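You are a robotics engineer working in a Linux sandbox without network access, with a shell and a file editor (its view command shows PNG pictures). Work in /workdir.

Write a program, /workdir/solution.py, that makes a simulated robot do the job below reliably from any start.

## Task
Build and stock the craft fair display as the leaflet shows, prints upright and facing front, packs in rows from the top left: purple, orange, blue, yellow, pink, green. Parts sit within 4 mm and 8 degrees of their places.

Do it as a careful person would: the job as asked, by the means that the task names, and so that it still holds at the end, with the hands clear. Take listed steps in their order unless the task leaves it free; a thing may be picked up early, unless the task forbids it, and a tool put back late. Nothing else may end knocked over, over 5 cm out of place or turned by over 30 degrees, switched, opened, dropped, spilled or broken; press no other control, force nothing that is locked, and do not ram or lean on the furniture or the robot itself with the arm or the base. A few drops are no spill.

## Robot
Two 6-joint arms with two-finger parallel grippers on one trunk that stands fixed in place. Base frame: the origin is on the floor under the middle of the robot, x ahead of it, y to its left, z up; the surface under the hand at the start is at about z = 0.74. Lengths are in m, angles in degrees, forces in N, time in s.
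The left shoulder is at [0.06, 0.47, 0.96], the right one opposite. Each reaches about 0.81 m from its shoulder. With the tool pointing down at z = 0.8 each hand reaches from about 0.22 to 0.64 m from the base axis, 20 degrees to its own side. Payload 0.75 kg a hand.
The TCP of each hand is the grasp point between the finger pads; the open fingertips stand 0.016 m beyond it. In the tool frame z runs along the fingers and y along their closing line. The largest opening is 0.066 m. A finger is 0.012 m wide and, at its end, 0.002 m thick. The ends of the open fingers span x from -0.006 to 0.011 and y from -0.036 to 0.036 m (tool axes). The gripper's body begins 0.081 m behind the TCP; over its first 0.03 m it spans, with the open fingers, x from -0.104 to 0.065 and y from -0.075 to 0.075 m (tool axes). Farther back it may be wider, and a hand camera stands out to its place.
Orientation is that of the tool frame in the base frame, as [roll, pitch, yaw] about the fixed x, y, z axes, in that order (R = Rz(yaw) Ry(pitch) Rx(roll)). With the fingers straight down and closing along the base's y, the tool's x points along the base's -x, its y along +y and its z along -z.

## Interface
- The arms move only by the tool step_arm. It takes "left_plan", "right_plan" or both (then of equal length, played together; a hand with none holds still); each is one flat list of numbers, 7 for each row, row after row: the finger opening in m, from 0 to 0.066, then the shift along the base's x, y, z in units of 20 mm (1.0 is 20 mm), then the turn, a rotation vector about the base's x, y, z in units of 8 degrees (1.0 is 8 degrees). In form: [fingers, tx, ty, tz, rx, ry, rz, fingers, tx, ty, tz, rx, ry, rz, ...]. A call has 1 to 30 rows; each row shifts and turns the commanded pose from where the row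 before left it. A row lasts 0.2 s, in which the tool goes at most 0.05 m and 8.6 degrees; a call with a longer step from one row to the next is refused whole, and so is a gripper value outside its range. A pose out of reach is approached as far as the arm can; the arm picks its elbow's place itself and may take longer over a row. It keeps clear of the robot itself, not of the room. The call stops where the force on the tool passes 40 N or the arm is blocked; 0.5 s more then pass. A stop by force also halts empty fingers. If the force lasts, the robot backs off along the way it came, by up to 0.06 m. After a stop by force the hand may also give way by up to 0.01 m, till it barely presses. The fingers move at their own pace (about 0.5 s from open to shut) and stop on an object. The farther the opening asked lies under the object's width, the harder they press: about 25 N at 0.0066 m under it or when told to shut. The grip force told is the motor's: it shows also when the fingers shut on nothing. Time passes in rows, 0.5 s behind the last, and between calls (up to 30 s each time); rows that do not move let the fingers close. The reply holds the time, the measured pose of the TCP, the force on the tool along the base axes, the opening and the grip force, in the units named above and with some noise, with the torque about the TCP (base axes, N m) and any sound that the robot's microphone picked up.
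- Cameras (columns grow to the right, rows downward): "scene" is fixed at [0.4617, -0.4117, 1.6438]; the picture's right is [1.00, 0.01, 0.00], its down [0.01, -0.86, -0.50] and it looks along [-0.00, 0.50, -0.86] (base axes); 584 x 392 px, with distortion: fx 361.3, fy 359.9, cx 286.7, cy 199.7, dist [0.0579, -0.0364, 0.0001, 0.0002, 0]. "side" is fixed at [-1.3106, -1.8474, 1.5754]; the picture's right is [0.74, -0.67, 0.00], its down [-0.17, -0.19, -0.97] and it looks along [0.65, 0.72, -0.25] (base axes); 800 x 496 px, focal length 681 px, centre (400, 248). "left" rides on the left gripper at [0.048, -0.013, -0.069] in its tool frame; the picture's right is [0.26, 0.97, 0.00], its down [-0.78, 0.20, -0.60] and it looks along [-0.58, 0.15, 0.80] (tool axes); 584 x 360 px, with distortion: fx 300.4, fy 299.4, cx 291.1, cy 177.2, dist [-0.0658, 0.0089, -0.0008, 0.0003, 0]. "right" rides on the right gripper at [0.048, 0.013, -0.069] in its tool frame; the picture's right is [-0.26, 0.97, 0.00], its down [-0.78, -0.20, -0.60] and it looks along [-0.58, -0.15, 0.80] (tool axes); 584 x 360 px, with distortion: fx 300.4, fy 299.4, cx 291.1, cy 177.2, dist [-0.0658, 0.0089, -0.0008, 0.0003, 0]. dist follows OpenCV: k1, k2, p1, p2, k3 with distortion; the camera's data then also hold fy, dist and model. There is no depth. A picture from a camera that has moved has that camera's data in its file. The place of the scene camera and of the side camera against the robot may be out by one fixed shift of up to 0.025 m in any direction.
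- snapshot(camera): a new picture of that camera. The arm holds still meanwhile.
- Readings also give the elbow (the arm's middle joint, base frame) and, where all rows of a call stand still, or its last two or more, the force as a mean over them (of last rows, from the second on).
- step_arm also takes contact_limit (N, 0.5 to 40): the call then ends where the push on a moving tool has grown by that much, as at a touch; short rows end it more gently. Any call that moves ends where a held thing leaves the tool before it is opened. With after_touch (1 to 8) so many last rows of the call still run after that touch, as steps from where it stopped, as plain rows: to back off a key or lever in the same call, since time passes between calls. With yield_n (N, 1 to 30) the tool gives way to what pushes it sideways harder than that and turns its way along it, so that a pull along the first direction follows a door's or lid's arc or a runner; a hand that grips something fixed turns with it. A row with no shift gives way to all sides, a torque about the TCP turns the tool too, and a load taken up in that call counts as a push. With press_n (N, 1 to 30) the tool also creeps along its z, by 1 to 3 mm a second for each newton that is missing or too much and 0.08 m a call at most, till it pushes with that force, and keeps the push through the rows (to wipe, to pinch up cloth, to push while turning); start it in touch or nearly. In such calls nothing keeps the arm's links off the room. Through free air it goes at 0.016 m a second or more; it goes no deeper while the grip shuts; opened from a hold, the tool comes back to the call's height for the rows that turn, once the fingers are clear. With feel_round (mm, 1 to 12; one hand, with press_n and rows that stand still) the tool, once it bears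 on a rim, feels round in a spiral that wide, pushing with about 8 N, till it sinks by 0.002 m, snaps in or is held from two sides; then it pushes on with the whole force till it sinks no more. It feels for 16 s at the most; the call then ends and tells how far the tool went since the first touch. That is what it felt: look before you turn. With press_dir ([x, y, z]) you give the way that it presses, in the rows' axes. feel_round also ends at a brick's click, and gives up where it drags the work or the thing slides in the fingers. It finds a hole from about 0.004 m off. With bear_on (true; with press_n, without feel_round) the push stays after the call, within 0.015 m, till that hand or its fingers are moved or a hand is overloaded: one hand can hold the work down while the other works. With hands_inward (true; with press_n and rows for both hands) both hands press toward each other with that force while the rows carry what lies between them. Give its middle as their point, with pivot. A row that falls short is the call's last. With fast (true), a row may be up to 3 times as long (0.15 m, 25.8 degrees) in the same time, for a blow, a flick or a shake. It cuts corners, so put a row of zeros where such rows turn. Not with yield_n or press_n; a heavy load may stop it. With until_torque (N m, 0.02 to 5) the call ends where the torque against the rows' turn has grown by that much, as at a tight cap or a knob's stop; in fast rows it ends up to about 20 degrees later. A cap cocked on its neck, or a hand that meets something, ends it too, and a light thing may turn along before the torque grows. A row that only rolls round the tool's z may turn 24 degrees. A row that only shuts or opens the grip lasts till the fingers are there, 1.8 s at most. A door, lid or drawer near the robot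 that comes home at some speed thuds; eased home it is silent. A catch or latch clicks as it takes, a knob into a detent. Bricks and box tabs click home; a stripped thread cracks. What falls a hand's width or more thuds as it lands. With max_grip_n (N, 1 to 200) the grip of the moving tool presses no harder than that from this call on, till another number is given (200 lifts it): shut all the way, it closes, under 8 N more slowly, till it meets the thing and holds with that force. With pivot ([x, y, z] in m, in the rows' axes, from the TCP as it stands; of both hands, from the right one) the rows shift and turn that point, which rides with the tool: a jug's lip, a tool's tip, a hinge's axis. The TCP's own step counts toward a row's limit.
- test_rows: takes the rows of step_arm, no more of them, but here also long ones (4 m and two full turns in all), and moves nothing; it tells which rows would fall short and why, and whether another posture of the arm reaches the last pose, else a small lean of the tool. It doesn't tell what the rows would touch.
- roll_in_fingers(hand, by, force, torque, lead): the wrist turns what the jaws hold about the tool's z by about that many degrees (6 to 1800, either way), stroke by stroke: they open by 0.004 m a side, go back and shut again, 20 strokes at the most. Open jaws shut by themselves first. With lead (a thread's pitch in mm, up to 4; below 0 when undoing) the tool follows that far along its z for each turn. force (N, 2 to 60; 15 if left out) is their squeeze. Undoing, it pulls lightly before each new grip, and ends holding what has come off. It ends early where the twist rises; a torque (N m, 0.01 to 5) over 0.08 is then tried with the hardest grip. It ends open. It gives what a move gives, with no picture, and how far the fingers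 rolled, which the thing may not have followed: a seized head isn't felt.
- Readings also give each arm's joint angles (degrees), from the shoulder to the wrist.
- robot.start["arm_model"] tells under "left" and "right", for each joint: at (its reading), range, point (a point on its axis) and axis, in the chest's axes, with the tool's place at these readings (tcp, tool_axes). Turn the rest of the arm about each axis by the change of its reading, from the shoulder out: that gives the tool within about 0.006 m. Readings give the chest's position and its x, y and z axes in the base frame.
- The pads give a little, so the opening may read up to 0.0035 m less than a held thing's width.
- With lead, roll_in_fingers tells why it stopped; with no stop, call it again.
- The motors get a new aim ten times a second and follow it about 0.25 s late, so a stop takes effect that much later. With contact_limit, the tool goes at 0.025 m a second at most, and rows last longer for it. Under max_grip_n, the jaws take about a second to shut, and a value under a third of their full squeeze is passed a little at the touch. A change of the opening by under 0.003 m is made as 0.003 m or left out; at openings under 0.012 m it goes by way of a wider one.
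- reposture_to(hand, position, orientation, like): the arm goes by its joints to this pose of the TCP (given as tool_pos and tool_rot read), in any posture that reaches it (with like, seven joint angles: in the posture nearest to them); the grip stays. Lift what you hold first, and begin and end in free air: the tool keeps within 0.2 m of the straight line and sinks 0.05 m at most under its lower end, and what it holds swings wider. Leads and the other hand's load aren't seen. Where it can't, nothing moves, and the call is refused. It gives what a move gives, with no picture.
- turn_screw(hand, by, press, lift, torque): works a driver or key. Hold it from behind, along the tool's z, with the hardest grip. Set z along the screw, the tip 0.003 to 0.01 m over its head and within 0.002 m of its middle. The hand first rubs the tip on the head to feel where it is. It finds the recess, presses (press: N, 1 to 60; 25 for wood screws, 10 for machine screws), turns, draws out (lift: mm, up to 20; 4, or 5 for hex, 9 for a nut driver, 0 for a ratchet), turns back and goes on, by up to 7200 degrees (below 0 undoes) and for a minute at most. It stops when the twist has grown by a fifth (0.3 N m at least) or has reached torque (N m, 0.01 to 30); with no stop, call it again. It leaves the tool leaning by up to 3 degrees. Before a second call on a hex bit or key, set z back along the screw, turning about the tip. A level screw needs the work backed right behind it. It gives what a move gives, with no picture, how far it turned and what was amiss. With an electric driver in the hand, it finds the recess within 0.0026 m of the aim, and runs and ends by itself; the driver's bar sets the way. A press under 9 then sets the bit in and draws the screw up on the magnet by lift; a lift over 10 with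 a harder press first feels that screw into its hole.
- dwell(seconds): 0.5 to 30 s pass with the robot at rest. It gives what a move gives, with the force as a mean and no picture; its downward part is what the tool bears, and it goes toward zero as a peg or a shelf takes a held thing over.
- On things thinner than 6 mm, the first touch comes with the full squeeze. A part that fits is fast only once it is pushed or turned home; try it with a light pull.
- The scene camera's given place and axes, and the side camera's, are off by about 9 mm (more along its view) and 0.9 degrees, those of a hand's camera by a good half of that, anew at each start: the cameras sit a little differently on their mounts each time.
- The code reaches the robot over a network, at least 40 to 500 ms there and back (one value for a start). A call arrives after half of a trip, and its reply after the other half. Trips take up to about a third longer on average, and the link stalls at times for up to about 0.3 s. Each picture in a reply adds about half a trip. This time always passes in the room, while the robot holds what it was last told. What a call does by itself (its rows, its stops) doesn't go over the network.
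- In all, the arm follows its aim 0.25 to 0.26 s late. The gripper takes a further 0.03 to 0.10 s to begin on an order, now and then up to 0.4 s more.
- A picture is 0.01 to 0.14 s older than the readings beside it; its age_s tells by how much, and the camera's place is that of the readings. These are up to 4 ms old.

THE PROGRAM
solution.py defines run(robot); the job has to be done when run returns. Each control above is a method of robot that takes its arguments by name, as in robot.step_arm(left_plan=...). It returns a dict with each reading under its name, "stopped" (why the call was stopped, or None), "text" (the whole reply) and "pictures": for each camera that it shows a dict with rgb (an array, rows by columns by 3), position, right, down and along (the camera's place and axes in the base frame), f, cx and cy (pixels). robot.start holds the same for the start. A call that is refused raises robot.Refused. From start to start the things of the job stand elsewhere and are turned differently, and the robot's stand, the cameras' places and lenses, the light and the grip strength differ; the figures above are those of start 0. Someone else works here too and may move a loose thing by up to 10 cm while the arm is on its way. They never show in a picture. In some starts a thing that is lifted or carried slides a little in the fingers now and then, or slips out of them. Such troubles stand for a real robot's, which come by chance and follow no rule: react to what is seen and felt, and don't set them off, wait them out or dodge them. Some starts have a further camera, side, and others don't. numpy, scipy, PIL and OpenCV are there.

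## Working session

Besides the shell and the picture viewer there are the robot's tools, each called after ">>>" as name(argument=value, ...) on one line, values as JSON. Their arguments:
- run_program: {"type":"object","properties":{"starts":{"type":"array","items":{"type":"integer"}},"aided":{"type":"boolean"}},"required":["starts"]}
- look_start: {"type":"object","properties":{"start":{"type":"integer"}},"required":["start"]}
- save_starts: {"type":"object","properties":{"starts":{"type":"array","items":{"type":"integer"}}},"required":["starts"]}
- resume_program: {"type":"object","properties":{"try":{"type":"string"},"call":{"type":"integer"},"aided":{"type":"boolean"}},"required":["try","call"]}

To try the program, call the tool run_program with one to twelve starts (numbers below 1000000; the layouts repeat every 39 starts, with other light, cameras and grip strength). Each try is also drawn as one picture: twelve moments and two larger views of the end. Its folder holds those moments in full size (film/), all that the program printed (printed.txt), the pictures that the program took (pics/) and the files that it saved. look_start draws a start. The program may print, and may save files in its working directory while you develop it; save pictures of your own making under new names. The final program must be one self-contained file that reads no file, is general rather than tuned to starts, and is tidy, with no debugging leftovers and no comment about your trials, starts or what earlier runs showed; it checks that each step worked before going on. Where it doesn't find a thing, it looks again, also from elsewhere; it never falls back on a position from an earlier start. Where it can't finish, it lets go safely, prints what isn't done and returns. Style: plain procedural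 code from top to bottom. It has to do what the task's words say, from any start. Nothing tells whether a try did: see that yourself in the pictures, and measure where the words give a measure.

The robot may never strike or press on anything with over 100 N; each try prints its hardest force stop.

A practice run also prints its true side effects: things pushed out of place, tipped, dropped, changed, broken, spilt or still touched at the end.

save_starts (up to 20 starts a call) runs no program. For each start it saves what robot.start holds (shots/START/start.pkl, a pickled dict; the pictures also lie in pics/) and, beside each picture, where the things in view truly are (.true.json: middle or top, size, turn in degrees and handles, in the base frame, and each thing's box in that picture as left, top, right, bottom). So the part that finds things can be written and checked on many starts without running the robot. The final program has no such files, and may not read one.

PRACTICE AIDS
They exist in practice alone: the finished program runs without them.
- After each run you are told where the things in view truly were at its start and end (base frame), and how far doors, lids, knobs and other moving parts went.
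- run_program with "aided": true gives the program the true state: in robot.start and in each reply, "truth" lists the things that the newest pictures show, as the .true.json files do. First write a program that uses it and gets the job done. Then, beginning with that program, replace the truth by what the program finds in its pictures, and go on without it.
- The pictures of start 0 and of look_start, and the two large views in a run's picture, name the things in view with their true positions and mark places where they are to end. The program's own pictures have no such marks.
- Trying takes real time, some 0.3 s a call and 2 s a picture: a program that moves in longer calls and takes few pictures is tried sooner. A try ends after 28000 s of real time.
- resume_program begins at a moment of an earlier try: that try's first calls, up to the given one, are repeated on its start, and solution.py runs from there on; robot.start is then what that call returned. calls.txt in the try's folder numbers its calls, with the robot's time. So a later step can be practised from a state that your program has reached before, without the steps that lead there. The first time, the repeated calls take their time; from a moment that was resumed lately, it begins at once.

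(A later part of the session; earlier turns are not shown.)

View /workdir/runs/046_start182/film.png

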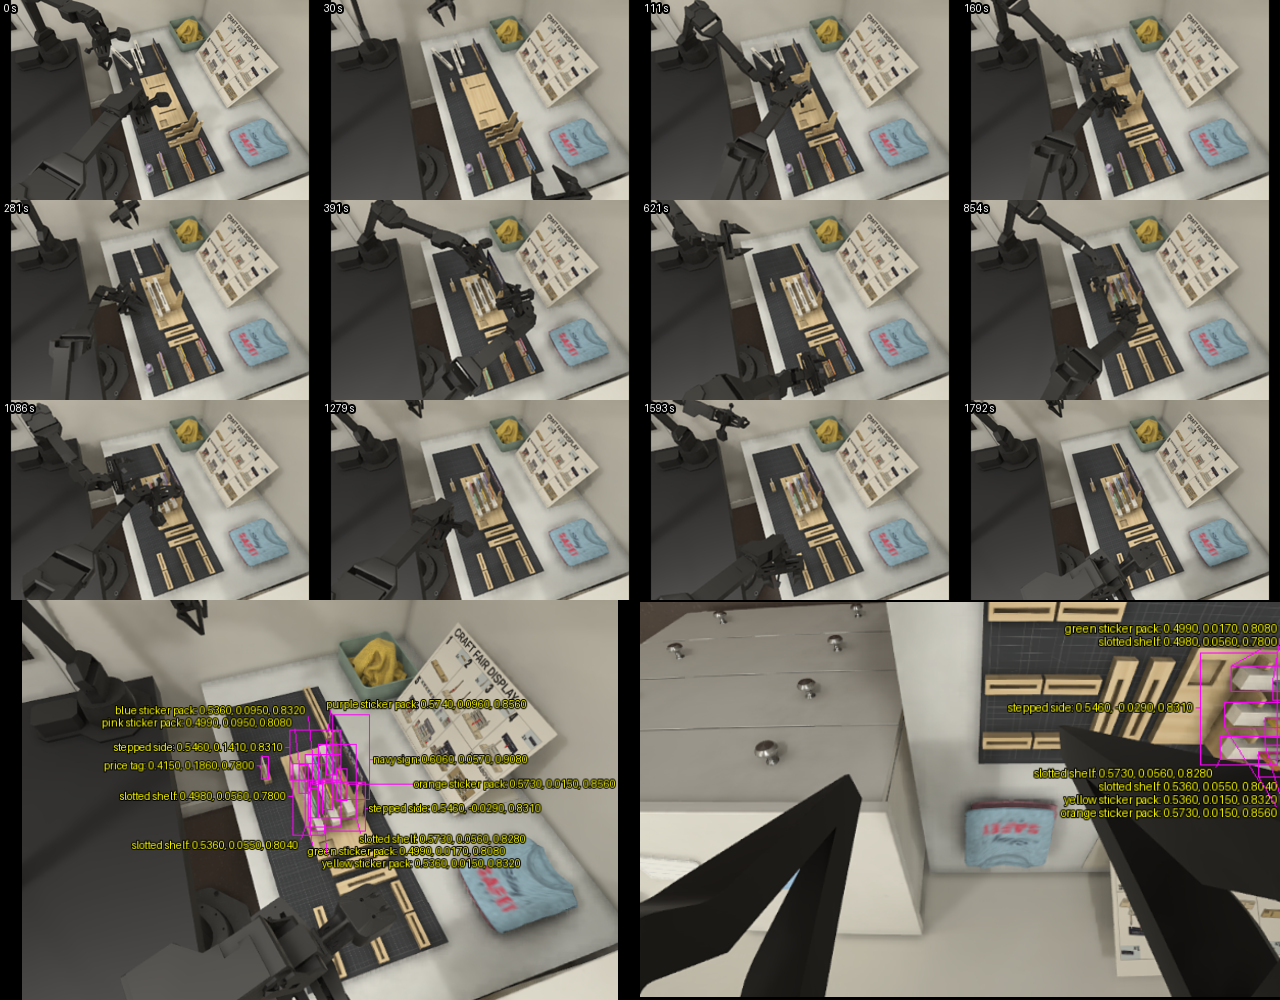

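```bash
cd /workdir; sed -n 296,312p runs/046_start182/log.txt | cut -c1-220; sed -n 357,368p runs/046_start182/log.txt | cut -c1-220; cat src/50_arm.py
```

```text
 468.2        shelf 2 placed 0.97/286 at [29.   1.1 69.  -0.  -0.7 -0.2] moved [ 0.1 -0.2 -0.3 -0.1  0.2 -0.1]
 468.2 DO_JOB orange pack real 1224
 468.2 PICK_UP pack 4 right cost 10.4 lean0 sink0 w60 p[ 0  0 46] a[ 0.87  0.   -0.5 ] c[0.5  0.   0.87] real 1224
 476.8     play n218 r 25 at [ -77.5 -397.2   75.7] miss [-5.  -4.2  1.1] dq [-0.13 -0.89  1.16  0.28 -0.15  3.09] w 65.6 F [-2.8 -2.4 16.1]
 476.8   look#39 n219 0.5s known 0.97/863 r [-0.   0.1  0.  -0.   0.1  0.1]
 476.8        pack 4 stored 0.99/213 at [ -19.7 -393.     2.     0.2   -0.6    0.2] moved [ 0.3 -0.  -0.   0.2 -0.6  0.2]
 476.8        spray loose 0.00/0 at [-177.7 -338.     0.1   -0.5    0.1   96.8] moved [0. 0. 0. 0. 0. 0.]
 479.6     play n220 r 4 at [ -44.9 -392.3   78. ] miss [ 8.4  1.1 15.6] dq [-0.33 -1.41 -0.59 -0.27  0.6   3.39] w 65.6 F [ 1.5 -0.2 24.8]
 481.2     play n221 r 3 at [ -46.  -393.    76.4] miss [ 7.3  0.4 14. ] dq [-0.16 -1.34 -0.59  0.58  0.39  3.63] w 65.6 F [ 5.5  0.8 30.3]
 481.2 SETBACK in pick_up the grip on the pack 4 has missed
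 481.2 SETBACK in do_job the grip on the pack 4 has missed
 481.2 GET_CLEAR  real 1250
 482.7     play n222 r 2 at [ -46.2 -392.9   75.9] miss [-0.2  0.1 -0.5] dq [-0.01 -0.01 -0.02  0.04 -0.22 -0.01] w 65.6 F [ 4.9  0.8 27.8]
 484.7   TEXT heard: thud
 484.7     play n223 r 5 at [ -80.2 -395.5   92.8] miss [-0.4 -2.5 -0.7] dq [-0.04  0.15  0.1   0.59  0.36 -0.45] w 65.6 F [ 4.8  1.8 -4.3]
 484.7 TAKE_STOCK
 489.4   TEXT heard: thud
 590.2 DO_JOB orange pack real 1508
 590.2 PICK_UP pack 4 right cost 10.1 lean0 sink0 w60 p[ 0  0 46] a[ 0.87  0.   -0.5 ] c[0.5  0.   0.87] real 1508
 612.9     play n258 r 13 at [ -99.4 -391.9   91.9] miss [5.5 2.  1.1] dq [ 0.26  0.96 -1.06  0.6   1.21 -0.6 ] w 65.6 F [-0.2  1.6  1.7]
 612.9   look#59 n259 0.3s known 0.97/849 r [ 0.5  0.4  0.2 -0.1  0.1  0.1]
 612.9        pack 4 stored 0.98/181 at [ -19.7 -393.     2.     0.2   -0.6    0.2] moved [ 0.  -0.   0.1 -0.   0.   0. ]
 616.0     play n260 r 6 at [ -52.3 -393.8   63.3] miss [ 1.1 -0.4  0.9] dq [ 0.12  0.06 -0.2   0.7   0.28 -0.52] w 65.6 F [-4.1 -1.3  3.8]
 617.8     play n261 r 4 at [ -29.5 -392.9   49.8] miss [0.4 0.4 0.7] dq [-0.02 -0.07 -0.02 -0.18 -0.02 -0.09] w 65.6 F [-4.  -0.5  3.1]
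 619.4     play n262 r 2 at [ -28.9 -393.3   49.8] miss [ 0.5 -0.4  0. ] dq [-0.06  0.03 -0.09  0.07 -0.04 -0.  ] w 58.8 F [-2.3 -1.6  4.1]
 621.5     play n263 r 5 at [ -27.7 -393.5   87.4] miss [ 1.3 -0.2  1.6] dq [-0.08 -0.14 -0.17  0.14 -0.11 -0.35] w 58.8 F [ 4.9  2.  -5.6]
 621.5 PUT_IN right lean0 sink0 w60 p[ 1  0 47] a[ 0.87  0.   -0.5 ] c[0.5  0.   0.87] to [ 28. -40.  77.] real 1547
 630.9     play n265 l 35 at [  6.7 112.2 236.7] miss [-1.1 -2.4 -0.7] dq [ 0.26  0.25 -0.39  0.15  0.44 -0.18] w 66.0 F [-5.5  4.6 -0.4]
 630.9     play n265 r 21 at [ -5.7 -35.4 183.6] miss [-0.2  3.6  1.4] dq [ 0.11  0.1  -0.29 -0.13 -0.61 -0.01] w 58.8 F [-3.9 -6.7  0.2]

# ---------------------------------------------------------------- the arms: kinematics and their errors
# q is always as the motors read it. The pictures tell where the shoulder stands on the board,
# and how the true joints and the true tool differ from the readings.

SHOULDER, ELBOW, FOREARM, WRIST_TO_TCP = np.array([60, -470, 960]), np.array([59.5, 0, 300]), 300, 199.8
JOINTS = [(2, 0 * Z), (1, 0 * Z), (1, ELBOW), (2, FOREARM * Z), (1, 0 * Z), (2, 0 * Z)]
LOW, HIGH = np.array([-170, -95, 22, -165, 13, -168]), np.array([170, 66, 165, 165, 120, 168])
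MOUNTS = {'left': [47.82, -12.71, -69.54, -31.16, -23.97, 72.44], 'right': [47.92, 12.8, -69.62, -25.68, -33.36, 100.79]}
ERROR_SIZES = np.r_[18, 18, 5, 0.15, 0.15, 1.5, spread(1.2, 0.25), 1.5, 1, 1, 3, 2.5, 3, 0.01, 0.3, 0.3, 1, 1, 0.01]
UNMODELLED = np.diag(np.square(spread(0.35, 0.08)))


def links(side, q):
    """The frames of the six joints and of the tool, from the shoulder."""
    frames = [np.eye(4)]
    for j, (axis, step) in enumerate(JOINTS):
        frames.append(frames[-1] @ frame(step) @ spin(axis, q[..., j] * (side if axis == 2 else 1)))
    return frames[1:] + [frames[-1] @ frame(WRIST_TO_TCP * Z)]


def solve_joints(side, T):
    """Joints that bring the tool to T, from the shoulder; beyond its reach the arm is stretched."""
    wrist = T[..., :3, 3] - WRIST_TO_TCP * T[..., :3, 2]
    upper, crook = length(ELBOW), np.arctan2(ELBOW[0], ELBOW[2])
    bend = np.arccos(np.clip((length(wrist) ** 2 - upper ** 2 - FOREARM ** 2) / (2 * upper * FOREARM), -1, 1))
    lift = (np.arctan2(length(wrist[..., :2]), wrist[..., 2]) - crook
            - np.arctan2(FOREARM * np.sin(bend), upper + FOREARM * np.cos(bend)))
    q1, q2, q3 = np.degrees([np.arctan2(wrist[..., 1], wrist[..., 0]), lift, bend + crook])
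    M = spin(1, -q2 - q3) @ spin(2, -q1) @ T
    q4, q5, q6 = np.degrees([np.arctan2(M[..., 1, 2], M[..., 0, 2]), np.arccos(np.clip(M[..., 2, 2], -1, 1)),
                             np.arctan2(M[..., 2, 1], -M[..., 2, 0])])
    return np.stack([side * q1, q2, q3, side * q4, q5, side * q6], -1)


def leverage(side, q):
    """The lever of the hand's weight about each joint, in half metres."""
    frames = links(side, q)
    weight = put(frames[-1], -100 * Z)
    return np.stack([np.cross(F[..., :3, axis], F[..., :3, 3] - weight)[..., 2] * (side if axis == 2 else 1)
                     for F, (axis, _) in zip(frames, JOINTS)], -1) / 500


def error_model(arm, errors):
    """The errors are those of the shoulder's place, of the tool, of the joints' zeros, and the joints' sag."""
    return dict(side=arm.side, errors=errors, base=arm.first_base @ from_six(errors[:6]), tip=from_six(errors[6:12]),
                rest=np.zeros(6))


def joint_errors(arm, q):
    return arm.errors[12:18] + arm.errors[18:] * leverage(arm.side, q) + arm.rest


def arm_frames(arm, q):
    """Where the upper arm, the forearm and the tool truly are on the board."""
    frames = links(arm.side, q + joint_errors(arm, q))
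    return arm.base @ frames[1], arm.base @ frames[2], arm.base @ frames[-1] @ arm.tip


def tool_at(arm, q):
    return arm_frames(arm, q)[2]


def joints_for(arm, T):
    q = solve_joints(arm.side, inv(arm.base) @ T @ inv(arm.tip))
    return q - joint_errors(arm, q - arm.errors[12:18])


def take_pose(arm, T):
    """Take in a reading of the tool's pose in the robot's frame."""
    q = solve_joints(arm.side, inv(arm.shoulder) @ T)
    arm.q, arm.rest = q, arm.rest * np.exp(-length(q - arm.q) / 40)
    arm.node.T = tool_at(arm, q)


def place_arm(arm, base):
    """Begin to learn the arm's errors afresh, from a rough place of its shoulder."""
    arm.first_base, arm.fixes, arm.cov = base, [], np.diag(ERROR_SIZES ** 2)
    vars(arm).update(error_model(arm, np.zeros(24)))
    arm.node.T = tool_at(arm, arm.q)


def doubt_tool(arm):
    tools = np.array([tool_at(Bag(**error_model(arm, arm.errors + step)), arm.q) for step in 0.01 * np.eye(25, 24)])
    J = to_six(inv(tools[24]) @ tools[:24]).T * 100
    arm.node.T0, arm.node.cov = arm.node.T, J @ arm.cov @ J.T + UNMODELLED


def learn_errors(arm):
    """Keep what a fit has found out about the tool's pose, and fit the arm's errors to all such findings."""
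    n, prior = arm.node, np.linalg.inv(arm.node.cov)
    found = np.linalg.inv(np.linalg.inv(n.post) - 0.999 * prior)
    arm.fixes.append((arm.q, inv(n.T), found @ prior @ to_six(inv(n.T) @ n.T0),
                      np.linalg.inv(np.linalg.cholesky(found + UNMODELLED))))
    q, back, shift, weight = map(np.array, zip(*(arm.fixes[:8] + arm.fixes[8:][-60:])))

    def misfit(errors):
        miss = np.einsum('kij,kj->ki', weight, to_six(back @ tool_at(Bag(**error_model(arm, errors)), q)) + shift)
        return np.r_[(miss / (1 + length(miss)[:, None] ** 2 / 25) ** 0.25).ravel(), errors / ERROR_SIZES]

    result = least_squares(misfit, arm.errors, x_scale=ERROR_SIZES, ftol=1e-2, max_nfev=20)
    vars(arm).update(error_model(arm, result.x), cov=np.linalg.inv(result.jac.T @ result.jac))
    arm.rest = joints_for(arm, n.T) - arm.q


def read_tool(reply, name):
    R = Rotation.from_euler('xyz', reply[name + '_tool_rot'], degrees=True).as_matrix()
    return frame(np.array(reply[name + '_tool_pos']) * 1000, R)


def nearest_turn(columns):
    U, _, V = np.linalg.svd(np.column_stack(columns))
    return U @ V


def read_camera(picture):
    return frame(np.array(picture['position']) * 1000, nearest_turn([picture[k] for k in ('right', 'down', 'along')]))


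def make_arm(start, name, side):
    shoulder, model = frame(SHOULDER * [1, side, 1]), start['arm_model'][name]
    tool = frame(np.array(model['tcp']) * 1000 + SHOULDER[2] * Z, nearest_turn(model['tool_axes']))
    q = solve_joints(side, inv(shoulder) @ tool)
    arm = Bag(name=name, side=side, shoulder=shoulder, node=node(tool), q=q, plan=[q], rows=[], part=None, grip_width=None,
              aim=tool, aim_known=False, bias=np.zeros(6), biases=[np.zeros(6)], heading=np.zeros(6), opening=WIDE_OPEN,
              width=start[name + '_width'] * 1000, reading=tool, stated_mounts=[],
              mount=node(from_six(MOUNTS[name]), [3.5, 3.5, 7, 0.4, 0.4, 0.4]))
    place_arm(arm, shoulder)
    return arm


# ---------------------------------------------------------------- moving
# Rows are queued for each arm and then played together. A joint stays short of its aim by a slack that
# depends on the way it last went, by a droop under the hand's weight, and by a bias that is learned
# from each stop in free air.

SLACK, LOADED_SLACK = np.array([0.13, 0.2, 0.35, 0.12, 0.22, 0.15]), np.array([0, 0.65, 0, 0, 0, 0])
DROOP = np.array([0, -1.25, -0.55, -0.5, -0.6, 0])


def aim_for(arm, q):
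    lever = leverage(arm.side, q)
    lead = arm.bias + DROOP * lever + (SLACK + LOADED_SLACK * np.abs(lever)) * arm.heading
    return arm.shoulder @ links(arm.side, q + lead)[-1]


def add_rows(arm, path):
    for k, q in enumerate(path):
        ahead = path[min(k + 1, len(path) - 1)] - arm.plan[-1]
        arm.heading = np.where(np.abs(ahead) > 0.2 * SLACK + 0.1 * LOADED_SLACK, np.sign(ahead), arm.heading)
        aim = aim_for(arm, q)
        shift, swing = aim[:3, 3] - arm.aim[:3, 3], to_six(aim @ inv(arm.aim))[3:]
        n = int(max(length(shift) / 49, length(swing) / 8.5)) + 1
        arm.rows += [[arm.opening / 1000, *(shift / 20 / n), *(swing / 8 / n)]] * n
        arm.plan += [q] * n
        arm.aim = aim


def pause(arm, rows):
    arm.rows += [[arm.opening / 1000, 0, 0, 0, 0, 0, 0]] * rows
    arm.plan += arm.plan[-1:] * rows


def set_opening(arm, opening, rows=0):
    arm.opening = opening
    pause(arm, rows)


def stretch_for(arm, T):
    """The joints for T, at a pinch a little beyond the limits that plans keep to, and whether they get the tool there."""
    q = np.clip(joints_for(arm, T), LOW - [4, 4, 5, 5, 8, 5], HIGH + [4, 3, 5, 5, 4, 5])
    return q, sum(gap(tool_at(arm, q), T)) < 6


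def glide(arm, T, step=12):
    """Queue a straight move of the tool, in rows of about step mm, as far as the arm reaches."""
    start = tool_at(arm, arm.plan[-1])
    move = to_six(inv(start) @ T)
    n = int(max(length(move[:3]) / step, length(move[3:]) / 4)) + 1
    path, reached = stretch_for(arm, start @ from_six(np.outer(np.arange(1, n + 1) / n, move)))
    add_rows(arm, path[np.logical_and.accumulate(reached)])


def forget_push(arm):
    """Drop what the bias has taken up while the tool was held back by something."""
    arm.bias = np.median(arm.biases[-7:], 0)


def play(world, touching=()):
    """Run the queued rows. The arms in touching may bear on something. Gives the reason of a stop, or None."""
    moving = [arm for arm in world.arms if arm.rows]
    count, stopped = max([len(arm.rows) + 1 for arm in moving], default=0), None
    for arm in moving:
        pause(arm, count - len(arm.rows))
    for first in range(0, count, 30):
        reply = world.robot.step_arm(**{arm.name + '_plan': [float(v) for row in arm.rows[first:first + 30] for v in row]
                                        for arm in moving})
        for arm in world.arms:
            arm.reading, arm.width = read_tool(reply, arm.name), reply[arm.name + '_width'] * 1000
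            take_pose(arm, arm.reading)
        stopped = reply['stopped'] or ('out of reach' if 'out of reach' in reply['text'] else None)
        if stopped:
            break
    for arm in world.arms:
        free = arm.rows and all(arm is not other for other in touching)
        if (arm.rows and stopped) or (free and not arm.aim_known):
            forget_push(arm)
            arm.heading = arm.heading * (not stopped)
            arm.aim, arm.aim_known = aim_for(arm, arm.q), not stopped
        elif free:
            miss = gap(arm.node.T, tool_at(arm, arm.plan[-1]))[0]
            arm.bias = np.clip(arm.bias + min(0.7, 8 / (miss + 1)) * (arm.plan[-1] - arm.q), -6, 6)
            if miss < 3:
                arm.biases.append(arm.bias)
        arm.plan, arm.rows = [arm.q], []
    return stopped
```

```bash
cd /workdir; cat src/70_plan.py; grep -n "def palm_shape" -B22 -A32 src/30_kit.py
```

```text
# ---------------------------------------------------------------- planning: room, routes and views

MARGIN, BACK, HOVER = 24, 38, 18
PARKED = np.array([12, -15, 100, 0, 85, 0.0])


def pose_of(part):
    return chain_frame(part.chain)


def in_hand(arm):
    return chain_frame(arm.part.chain[1:])


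def other_arm(world, arm):
    return world.arms[arm is world.arms[0]]


def finger_gap(arm):
    return int(round(arm.grip_width if arm.part else arm.opening))


def fixed(world):
    """What stands fast, as obstacles."""
    return ([(shape, world.base.T if name == 'base' else np.eye(4)) for name, shape in world.fixtures.items()]
            + [(shape, np.eye(4)) for shape in world.room] + [(world.stand, world.arms[0].first_base @ inv(world.arms[0].shoulder))])


def bulks(parts):
    return [(p.kind.bulk, pose_of(p)) for p in parts]


def standing(world, but=None):
    return fixed(world) + bulks(p for p in on_table(world) if p is not but)


def arm_bodies(arm, q, opening=None):
    """The shapes of an arm and of what it holds, with their clouds and their frames at q."""
    upper, fore, tool = arm_frames(arm, q)
    shapes = [hand_shape(arm.side, finger_gap(arm) if opening is None else opening), *link_shapes()]
    bodies = [(shape, shape.cloud, F) for shape, F in zip(shapes, (tool, upper, fore))]
    if arm.part:
        bodies.append((arm.part.kind.bulk, arm.part.kind.cloud, tool @ in_hand(arm)))
    return bodies


def swept_by(arm, postures):
    return [(shape, F) for shape, _, frames in arm_bodies(arm, np.array(postures)) for F in frames]


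def room_for(arm, q, obstacles, most=MARGIN, opening=None):
    room = np.full(len(q), float(most))
    for shape, cloud, frames in arm_bodies(arm, q, opening):
        close_in(room, cloud, frames, obstacles + [(shoulder_shape(), arm.base)] * (shape is not link_shapes()[0]))
    return room


def posture_cost(q):
    """The price of a nearly stretched elbow or a nearly straight wrist; inf beyond the joints' limits."""
    cost = (np.maximum(48 - q[..., 2], 0) / 14) ** 2 + (np.maximum(32 - q[..., 4], 0) / 10) ** 2
    return np.where(((q > LOW) & (q < HIGH)).all(-1), cost, np.inf)


def room_cost(room):
    return np.where(room > 2.5, (12 / np.maximum(room, 1)) ** 2, np.inf)


def swing_cost(q, r):
    return np.abs((q - r) * [2, 2, 1.5, 1, 1, 1]).max(-1) / 100


def joint_line(arm, a, b):
    """Postures from a to b, with the rows that it takes to get to each."""
    path = np.linspace(a, b, int(np.abs((b - a) * [7, 7, 5, 2, 2, 1]).max() / 9) + 2)
    tool = tool_at(arm, path)
    far, angle = gap(tool[:-1], tool[1:])
    rows = np.maximum.reduce([far / 40, angle / 7.6, np.abs(np.diff(path, axis=0)).max(1) / 9])
    return path, np.r_[0, np.cumsum(rows + 1e-6)]


def escapes(arm, q):
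    """Postures next to q that lead away from the table."""
    tool = tool_at(arm, q)
    moved = joints_for(arm, np.array([raised(tool, 45), raised(tool, 100), raised(drawn_back(tool, 50), 15)]))
    options = np.vstack([moved, q - np.outer([7, 14, 24], np.eye(6)[1])])
    return [q] + list(options[np.isfinite(posture_cost(options)) & (np.abs(options - q).max(1) < 50)])


def find_route(arm, goal, obstacles):
    """The quickest route found that keeps its distance, with the most that it falls short of that distance."""
    start, rng = arm.plan[-1], np.random.default_rng(0)
    ends = np.array([start, goal])
    end_tools, end_room = tool_at(arm, ends), room_for(arm, ends, obstacles)
    checked = {}

    def overhang(path):
        """A mild price on carrying a part out to the table's front edge."""
        x = tool_at(arm, path)[:, 0, 3]
        return min(min(-190, end_tools[:, 0, 3].min() - 20) - x.min(), 60) / 20 if arm.part else -np.inf

    def shortfall(a, b):
        key = (*a, *b)
        if key not in checked:
            path = joint_line(arm, a, b)[0]
            far, angle = zip(*(gap(T, tool_at(arm, path)) for T in end_tools))
            wanted = (end_room[:, None] - 1.5 + 0.2 * (np.array(far) + np.array(angle))).min(0)
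            checked[key] = max((np.minimum(wanted, MARGIN) - room_for(arm, path, obstacles)).max(), overhang(path))
        return checked[key]

    def duration(route):
        return swing_cost(np.array(route[:-1]), np.array(route[1:])).sum()

    pairs = list(itertools.product(escapes(arm, start), escapes(arm, goal)))
    detours = np.clip((start + goal) / 2 + rng.normal([-8, -20, 10, 0, 0, 0], [15, 15, 15, 20, 20, 20], (12, 6)), LOW, HIGH)
    plain = sorted(([start, a, b, goal] for a, b in pairs), key=duration)
    roundabout = sorted(([start, a, c, b, goal] for a, b in pairs for c in detours), key=duration)
    best = None, np.inf
    for route in plain + roundabout:
        short = -np.inf
        for k in np.argsort([np.abs(b - a).max() for a, b in zip(route, route[1:])]):
            if short < best[1]:
                short = max(short, shortfall(route[k], route[k + 1]))
        if short < best[1]:
            best = route, short
        if best[1] <= 0 or len(checked) > (160 if best[1] > 4 else 70):
            break
    return best


def follow(arm, route):
    """Queue a route, slower at its ends and bends."""
    for a, b in zip(route, route[1:]):
        path, rows = joint_line(arm, a, b)
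        if rows[-1] > 0.01:
            pace = np.ones(int(np.ceil(rows[-1] + 1.2)))
            pace[0], pace[-1] = 0.5, 0.3
            at = np.cumsum(pace) / pace.sum() * rows[-1]
            add_rows(arm, np.array([np.interp(at, rows, joint) for joint in path.T]).T)


def make_way(world, arm, bodies, refuge):
    """Queue a move of the arm toward the posture refuge, till it is well clear of the bodies."""
    tool = tool_at(arm, arm.plan[-1])
    options = np.vstack([joints_for(arm, np.array([raised(tool, 70), raised(drawn_back(tool, 70), 60)])),
                         np.linspace(escapes(arm, arm.plan[-1])[-1], PARKED, 7)])
    options = options[np.isfinite(posture_cost(options))] if refuge is None else refuge[None]
    clear = np.flatnonzero(room_for(arm, options, bodies + standing(world), MARGIN + 20) >= MARGIN + 20 * (refuge is None))
    travel(world, arm, options[clear[0]] if len(clear) else PARKED)


def travel(world, arm, goal, then=(), refuge=None):
    """Queue a safe move to the posture goal, with the other arm clear of it and of the postures in then."""
    other, table = other_arm(world, arm), standing(world)
    if len(then) and room_for(arm, np.array([goal, *then]), swept_by(other, other.plan[-1:])).min() < MARGIN:
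        make_way(world, other, swept_by(arm, [arm.plan[-1], goal, *then]), refuge)
    route, short = find_route(arm, goal, table + swept_by(other, other.plan[-1:]))
    if short > 4 and len(then) and not other.part and np.abs(other.plan[-1] - PARKED).max() > 5:
        travel(world, other, PARKED)
        return travel(world, arm, goal)
    if short > MARGIN - 10:
        raise Setback(f'no free way for the {arm.name} arm')
    path, meanwhile = np.vstack([joint_line(arm, a, b)[0] for a, b in zip(route, route[1:])]), other.plan[len(arm.rows):-1]
    if meanwhile and room_for(arm, path[::2], swept_by(other, meanwhile[::2]), MARGIN + 10).min() < MARGIN + 10:
        pause(arm, len(other.rows) - len(arm.rows))
    pause(other, max(len(arm.rows) - len(other.rows), 0) * bool(other.rows))
    follow(arm, route)


def stand_by(arm, T, obstacles):
    """A pose near T that has room for the errors of a quick move, and from which the way to T is straight."""
    ways = unit([Z, Z - 0.4 * X, Z - X, Z + 0.4 * X, Z - T[:3, 2]])
    steps = np.arange(0, 85, 12.0)
    poses = frame(ways[:, None] * steps[:, None]) @ T
    q = joints_for(arm, poses.reshape(-1, 4, 4))
    room = np.where(np.isfinite(posture_cost(q)), room_for(arm, q, obstacles, MARGIN - 2), -9).reshape(len(ways), -1)
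    usable = np.cumprod(room > room[:, :1] - 1, 1)
    return poses[np.unravel_index(np.argmax(usable * (100 + room - 0.08 * steps)), room.shape)]


def hidden(eye, points, obstacles):
    blocked = np.zeros(len(points), bool)
    for shape, T in obstacles:
        local = inv(T)
        blocked |= ray_hits(shape, put(local, eye), (points - eye) @ local[:3, :3].T) < 1
    return blocked


def past_fingers(arm, points):
    """Which points, given in the frame of the arm's camera, lie in its picture and clear of its open fingers."""
    rays, eye = cells((-0.95, 0.96), (-0.55, 0.56), 0.025) + Z, arm.mount.T
    clear = ~hidden(put(eye, 12 * Z), put(eye, 300 * rays.reshape(-1, 3)), [(hand_shape(arm.side, WIDE_OPEN), np.eye(4))])
    clear = np.pad(clear.reshape(rays.shape[:2]), 1)
    index = np.round((points[..., :2] / np.maximum(points[..., 2:], 1) - rays[0, 0, :2]) / 0.025).astype(int) + 1
    index = np.clip(index, 0, np.array(clear.shape) - 1)
    return clear[index[..., 0], index[..., 1]]


def find_view(world, arm, points, near, far, others, slope=(15, 80), wish=0.7, heading=(-126, 126)):
    """A posture from which the arm's camera sees the points, clear of the table's things and of the others;
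    None if there is none. wish is what the sight is worth against the way there."""
    rng, count = np.random.default_rng(world.effort), 5000
    down, heading, distance = (rng.uniform(*span, count) for span in (np.radians(slope), np.radians(heading), (near, far)))
    sight = np.c_[np.cos(down) * np.cos(heading), np.cos(down) * np.sin(heading), -np.sin(down)]
    right = unit(np.cross(sight, rng.normal(size=(count, 3))))
    targets = points.mean(0) + rng.normal(size=(count, 3)) * points.std(0) / 2
    cameras = frame(targets - sight * distance[:, None], np.stack([right, np.cross(sight, right), sight], -1)) @ spin(0, 9)
    q = joints_for(arm, cameras @ inv(arm.mount.T))
    cost = 0.5 * posture_cost(q) + 1.2 * swing_cost(q, arm.plan[-1]) + distance / 100
    cameras, q, cost = (v[np.isfinite(cost)] for v in (cameras, q, cost))
    framed = past_fingers(arm, put(inv(cameras), points))
    order = np.argsort(cost + wish / (framed.mean(1) + 0.02) ** 1.5)
    obstacles, chosen = standing(world) + others, []
    for some in np.array_split(order, 1 + len(order) // 200):
        chosen += list(some[room_for(arm, q[some], obstacles, MARGIN + 6, WIDE_OPEN) >= MARGIN + 6][:40 - len(chosen)])
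        if len(chosen) >= 20:
            break
    for k in chosen:
        cost[k] += wish / ((framed[k] & ~hidden(cameras[k, :3, 3], points, obstacles)).mean() + 0.02) ** 1.5
    return q[min(chosen, key=lambda k: cost[k])] if chosen else None


# ---------------------------------------------------------------- planning: grips and handovers

HANDOVER_COST = 7
POISE, PRESS, TRAIL = 7, 4, 14


def some_grips(grips, rows):
    return Bag(T=grips.T[rows], width=grips.width[rows], cost=grips.cost[rows], lean=grips.lean, sink=grips.sink)


def held_grip(arm):
    return Bag(T=inv(in_hand(arm))[None], width=np.array([arm.grip_width]), cost=np.zeros(1), lean=np.eye(4), sink=0)


def grip_costs(kind, grips):
    """The price of a grip by itself: far from the part's middle, its weight has a long lever."""
    return grips.cost + (length(put(grips.T, PAD) - kind.shape.centre) / 60) ** 2


def station_costs(arm, kind, grips, pose, lift, obstacles):
    """The price of taking or leaving the part at pose with each grip, and the posture there."""
    T = pose @ grips.lean @ grips.T
    stops = np.stack([T, drawn_back(T, 12), drawn_back(T, 25), drawn_back(T, BACK), raised(T, lift / 2), raised(T, lift)])
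    q = joints_for(arm, stops[[0, 3, 5]])
    lever = (np.cross(put(pose, kind.shape.centre) - put(T, PAD), Z) * T[:, :3, 1]).sum(1)
    looking_up = np.maximum((T @ arm.mount.T)[:, 2, 2] + 0.5, 0)
    cost = posture_cost(q).max(0) + (lever / 30) ** 2 + 3 * looking_up + swing_cost(q[0], PARKED) / 2
    cost[np.abs(q - q[0]).max((0, 2)) > 40] = np.inf
    for width in np.unique(grips.width):
        rows = np.flatnonzero(np.isfinite(cost) & (grips.width == width))
        room = np.full(len(rows), 14.0)
        for k, stop in enumerate(stops[:, rows]):
            close_in(room, hand_shape(arm.side, opening_for(width) if k < 4 else int(width)).cloud, stop, obstacles)
        close_in(room, link_shapes()[1].cloud, arm_frames(arm, q[0, rows])[1], obstacles)
        cost[rows] += room_cost(room)
    return cost, q[0]


def hands_room(giver, given, taken):
    """The room between the two hands for each pair of grips, as one comes in and the other leaves."""
    room = np.full(len(given.T), 16.0)
    for a, b in set(zip(given.width, taken.width)):
        rows = np.flatnonzero((given.width == a) & (taken.width == b))
        part = room[rows]
        for leave, come in [(0, 0), (0, 19), (19, 0), (0, BACK), (BACK, 0)]:
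            frames = inv(drawn_back(given.T[rows], leave)) @ drawn_back(taken.T[rows], come)
            close_in(part, hand_shape(-giver.side, opening_for(b)).cloud, frames,
                     [(hand_shape(giver.side, opening_for(a)), np.eye(4))])
        room[rows] = part
    return room


def best_pairs(giver, given, before, taken, after, limit, count=4):
    """The cheapest pairs of grips that fit on the part together, as (price, giver's grip, taker's grip)."""
    i, j = np.flatnonzero(before < limit), np.flatnonzero(after < limit)
    i, j = np.repeat(i, len(j)), np.tile(j, len(i))
    spine = np.array([(3, 0, 10), (0, 0, -10), (0, 0, -30), (0, 0, -50), (0, 0, -85), (0, 60, -85), (0, -60, -85),
                      (50, 0, -80), (-85, 0, -115), (0, 0, -140)])
    girth = np.array([8, 13, 20, 26, 22, 18, 18, 10, 20, 38])
    order = np.argsort(before[i] + after[j], kind='stable')
    pairs = []
    for first in range(0, min(len(order), 60000), 1500):
        a, b = i[order[first:first + 1500]], j[order[first:first + 1500]]
        if before[a[0]] + after[b[0]] + 1 > limit:
            break
        apart = length(put(given.T[a], spine)[:, :, None] - put(taken.T[b], spine)[:, None]) - girth - girth[:, None]
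        likely = apart.min((1, 2)) > np.where(np.maximum(given.width[a], taken.width[b]) > 30, -8, 4)
        a, b = a[likely], b[likely]
        price = before[a] + after[b] + 1.5 * room_cost(hands_room(giver, some_grips(given, a), some_grips(taken, b)))
        pairs = sorted(pairs + [p for p in zip(price, a, b) if p[0] < limit])[:count]
        if len(pairs) == count:
            limit = pairs[-1][0]
    return pairs


def find_meeting(world, giver, given, taken, near, onward, part):
    """Where in the air the part can change hands: its pose, or None. near and onward are the two arms'
    postures before and after; given and taken are single grips."""
    taker, rng, count = other_arm(world, giver), np.random.default_rng(world.effort), 3000
    between = (giver.base[:3, 3] + taker.base[:3, 3]) / 2
    middles = np.c_[rng.uniform(-150, -30, count), between[1] + rng.uniform(-110, 110, count), rng.uniform(150, 290, count)]
    swings = rng.normal(size=(count, 3)) * rng.uniform(10, 80, (count, 1))
    R = Rotation.from_rotvec(swings, degrees=True).as_matrix() @ (tool_at(giver, near) @ inv(given.T[0]))[:3, :3]
    poses = frame(middles, R) @ frame(-part.kind.shape.centre)
    stops = [joints_for(arm, np.stack([poses @ g.T, drawn_back(poses @ g.T, BACK + 15)])) for arm, g in ((giver, given), (taker, taken))]
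    cost = 2 * (swing_cost(stops[0][0], near) + swing_cost(stops[1][0], onward)) + swing_cost(stops[1][0], taker.q)
    for q in stops:
        cost += 2 * posture_cost(q - [0, 0, 12, 0, 8, 0]).max(0) + np.where(np.abs(q[1] - q[0]).max(1) < 30, 0, np.inf)
    chosen = np.argsort(cost)[:150]
    chosen = chosen[np.isfinite(cost[chosen])]
    room, table = np.full(len(chosen), MARGIN + 6.0), standing(world, part)
    close_in(room, part.kind.cloud, poses[chosen], table)
    for arm, q, grip in zip((giver, taker), stops, (given, taken)):
        for k in (0, 1):
            close_in(room, hand_shape(arm.side, opening_for(grip.width[0])).cloud, tool_at(arm, q[k, chosen]), table)
    for k in chosen[room >= MARGIN + 6][:20]:
        bodies = [arm_bodies(arm, q[:, k], 20)[:3] for arm, q in zip((giver, taker), stops)]
        spare = np.full(2, float(MARGIN))
        for mine, theirs in (bodies, bodies[::-1]):
            for _, cloud, frames in mine:
                close_in(spare, cloud, frames, [(shape, F[0]) for shape, _, F in theirs[1:]])
        if spare.min() >= MARGIN:
            return poses[k]
    return None


def ends_for(world, part, goal, lift, obstacles):
    """For each arm, the price of leaving the part at its goal with each grip, the way round and the posture."""
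    ends = {}
    for arm in world.arms:
        found = [station_costs(arm, part.kind, part.kind.grips, goal @ spin(2, t), lift, obstacles) for t in part.kind.turns]
        cost, q = (np.array(column) for column in zip(*found))
        way, rows = cost.argmin(0), np.arange(cost.shape[1])
        ends[arm.name] = Bag(cost=cost[way, rows] + grip_costs(part.kind, part.kind.grips), q=q[way, rows])
    return ends


def plan_from(world, part, arm, grips, before, postures, ends, limit, twice=False):
    """The cheapest way on from one of the grips by a handover, or by two, as a plan; None if there is none."""
    taker, all_grips = other_arm(world, arm), part.kind.grips
    after, onward = ends[taker.name].cost, ends[taker.name].q
    if twice:
        between, after = grip_costs(part.kind, all_grips), np.full(len(after), np.inf)
        firsts = best_pairs(arm, grips, before, all_grips, between, limit, 300)
        usable = np.where(np.isin(np.arange(len(after)), [b for _, _, b in firsts]), between, np.inf)
        for price, a, _ in reversed(best_pairs(taker, all_grips, usable, all_grips, ends[arm.name].cost, limit, 12)):
            after[a] = price + HANDOVER_COST
        onward = np.tile(PARKED, (len(after), 1))
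    for price, a, b in best_pairs(arm, grips, before, all_grips, after, limit - HANDOVER_COST, 8):
        given, taken = some_grips(grips, [a]), some_grips(all_grips, [b])
        pose = find_meeting(world, arm, given, taken, postures[a], onward[b], part)
        if pose is not None:
            return Bag(cost=price + HANDOVER_COST, part=part, arm=arm, grip=given, taken=taken, meeting=pose)
    return None


def lift_for(part):
    return (part.kind.depth if part.state == 'placed' else HOLDER_DEPTH * (part.state == 'stored')) + HOVER + 6


def ways_to_take(world, part, pose, obstacles):
    """For each arm and each set of grips: the price of taking the part at pose with each grip, and the posture."""
    for arm, grips in itertools.product(world.arms, [part.kind.grips] + part.kind.makeshifts * (part.state == 'loose')):
        yield arm, grips, *station_costs(arm, part.kind, grips, pose, lift_for(part), obstacles)


def plan_pick(world, parts, ends, limit=90):
    """The cheapest of the parts to bring to the goal, with the arm and the grip to take it by.
    After repeated setbacks, the choice is varied."""
    best, starts, rng = None, [], np.random.default_rng(world.effort)
    for part in parts:
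        for arm, grips, cost, q in ways_to_take(world, part, pose_of(part), standing(world, part)):
            cost = cost + rng.random(len(cost)) * 5 * max(world.effort - 1, 0)
            starts.append((cost + grip_costs(part.kind, grips), q, part, arm, grips))
            if not grips.sink:
                total = cost + grips.cost - part.kind.grips.cost + ends[arm.name].cost + swing_cost(q, ends[arm.name].q)
                if total.min() < limit:
                    limit = total.min()
                    best = Bag(cost=limit, part=part, arm=arm, grip=some_grips(grips, [total.argmin()]), taken=None)
    for twice in (False, True):
        for cost, q, part, arm, grips in sorted(starts, key=lambda s: s[0].min()):
            if cost.min() + HANDOVER_COST * (1 + 3 * twice) < limit:
                plan = plan_from(world, part, arm, grips, cost, q, ends, limit, twice)
                if plan:
                    best, limit = plan, plan.cost
    return best


def ease(world, part, pose, obstacles):
    """The price of the easiest grip on the part."""
    return min(100, *((cost + grip_costs(part.kind, grips)).min() for _, grips, cost, _ in ways_to_take(world, part, pose, obstacles)))


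def plan_slide(world, part):
    """How a lying part that offers no grip can be slid to where it does, as a plan; None if it can't."""
    pose, shape, points, obstacles = pose_of(part), part.kind.shape, part.kind.cloud.bundles.reshape(-1, 3), standing(world, part)
    axis = np.abs(pose[2, :3]).argmax()
    up = np.eye(3)[axis] * np.sign(pose[2, axis])
    core, options = make_cloud(shape.centre + (points - shape.centre) * np.maximum(1 - 3 / shape.half, 0) + 2 * up), []
    for way in turn(up, np.arange(0, 360, 30.0)) @ np.roll(up, 1):
        shifts, room = np.outer(np.arange(31) * 8.0, way), np.ones(31)
        poses = pose @ frame(shifts)
        close_in(room, core, poses, obstacles)
        astray = box_distance(world.fixtures['mat'], put(poses, shape.centre) * [1, 1, 0] - Z)
        options += [(ease(world, part, poses[k], obstacles) + astray[k] + k / 3, shifts[:k + 1])
                    for k in (2, 4, 7, 11, 16, 23, 30) if room[1:k + 1].min() > 0]
    R = Rotation.random(2000, np.random.default_rng(world.effort)).as_matrix()
    R = R[R[:, :, 2] @ up < -0.65]
    spot = points.mean(0) + up * ((shape.centre - points.mean(0)) @ up + shape.half[axis] + POISE)
    presses = Bag(T=frame(spot, R) @ frame(-FINGERTIP), width=np.zeros(len(R), int), cost=10 + 10 * R[:, :, 2] @ up,
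                  lean=np.eye(4), sink=0)
    for price, shifts in sorted(options, key=lambda option: option[0])[:12]:
        stops = pose @ frame(np.linspace(shifts[0], shifts[-1], 2 + len(shifts) // 5))
        costs = presses.cost + np.max([[station_costs(arm, part.kind, presses, T, HOVER, obstacles)[0] for arm in world.arms]
                                       for T in stops], 0)
        a, k = np.unravel_index(costs.argmin(), costs.shape)
        if price < 100 and costs[a, k] < 60 and shape.half[axis] < 20:
            return Bag(cost=costs[a, k], part=part, arm=world.arms[a], grip=some_grips(presses, [k]), up=up, shift=shifts[-1])
    return None
1-
2-# ---------------------------------------------------------------- the hand and the arm's links, as shapes
3-
4-PAD, FINGERTIP = np.array([3.8, 0, 9.0]), np.array([3.8, 0, 16.2])
5-WIDE_OPEN = 66
6-
7-
8-@lru_cache(None)
9-def finger_shape(side):
10-    """A finger at zero opening, in the tool's frame."""
11-    mirror = np.array([1, side, 1])
12-    a, b, c, d = np.array([(-1.24, .14, 16.2), (8.79, .14, 16.2), (8.79, 1.85, 16.2), (-1.24, 1.85, 16.2)]) * mirror
13-    e, f, g, h = np.array([(-19.6, 5.1, -36), (18.96, 5.1, -36), (19.26, 24.3, -36), (-17, 24.3, -36)]) * mirror
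14-    inner, outer, near, far = np.array([(0, -1, -.08), (0, 1, .33), (1, 0, .25), (-1, 0, .33)]) * mirror
15-    solids = [np.array([a, b, c, d, e, f, g, h]),
16-              np.vstack([[e, f, g, h], corners((-23, 27), (6, 27), (-48, -59)) * mirror]),
17-              corners((-19, 18), (7, 27), (-59, -75)) * mirror]
18-    edges = [edge(a, b, inner, Z), edge(a, e, inner, far), edge(c, g, near, outer), edge(b, f, inner, near)]
19-    return make_shape(solids, edges, DARK)
20-
21-
22-@lru_cache(None)
23:def palm_shape(side):
24-    wrist = [(x, y, z) for x, y in turn(Z, np.arange(8) * 45.0)[:, :2, 0] * 40 for z in (-138, -225)]
25-    mount = [(x, y, z) for y in (-24, 24) for x, z in [(-100, -99), (-62, -112), (-72, -138), (-112, -120)]]
26-    return make_shape([corners((-18, 20), (-74, 74), (-73, -102)), corners((-44, 20), (-22, 22), (-94, -140)),
27-                       corners((18, 66), (2 * side, 25 * side), (-68, -93)), np.array(mount),
28-                       corners((-75, -30), (-16, 16), (-114, -140)), np.array(wrist)], [], DARK)
29-
30-
31-@lru_cache(None)
32-def palm_skin(side):
33-    return skin(palm_shape(side).solids, 9)
34-
35-
36-@lru_cache(None)
37-def hand_shape(side, opening):
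38-    solids = [s + Y * k * opening / 2 for k in (-1, 1) for s in finger_shape(k).solids]
39-    shape = make_shape(solids + palm_shape(side).solids, [], DARK)
40-    shape.cloud = make_cloud(np.vstack([skin(solids, 5), palm_skin(side)]))
41-    return shape
42-
43-
44-@lru_cache(None)
45-def link_shapes():
46-    upper = make_shape([corners((-30, 30), (-40, 40), (0, 320)), corners((-30, 90), (-40, 40), (265, 335))], [], DARK)
47-    fore = make_shape([corners((-32, 32), (-36, 36), (-30, 325))], [], DARK)
48-    for shape in (upper, fore):
49-        shape.cloud = make_cloud(skin(shape.solids, 22))
50-    return upper, fore
51-
52-
53-@lru_cache(None)
54-def shoulder_shape():
55-    return make_shape([np.vstack([circle(55, z, 12) for z in (-122, 40)])], [], DARK)
```

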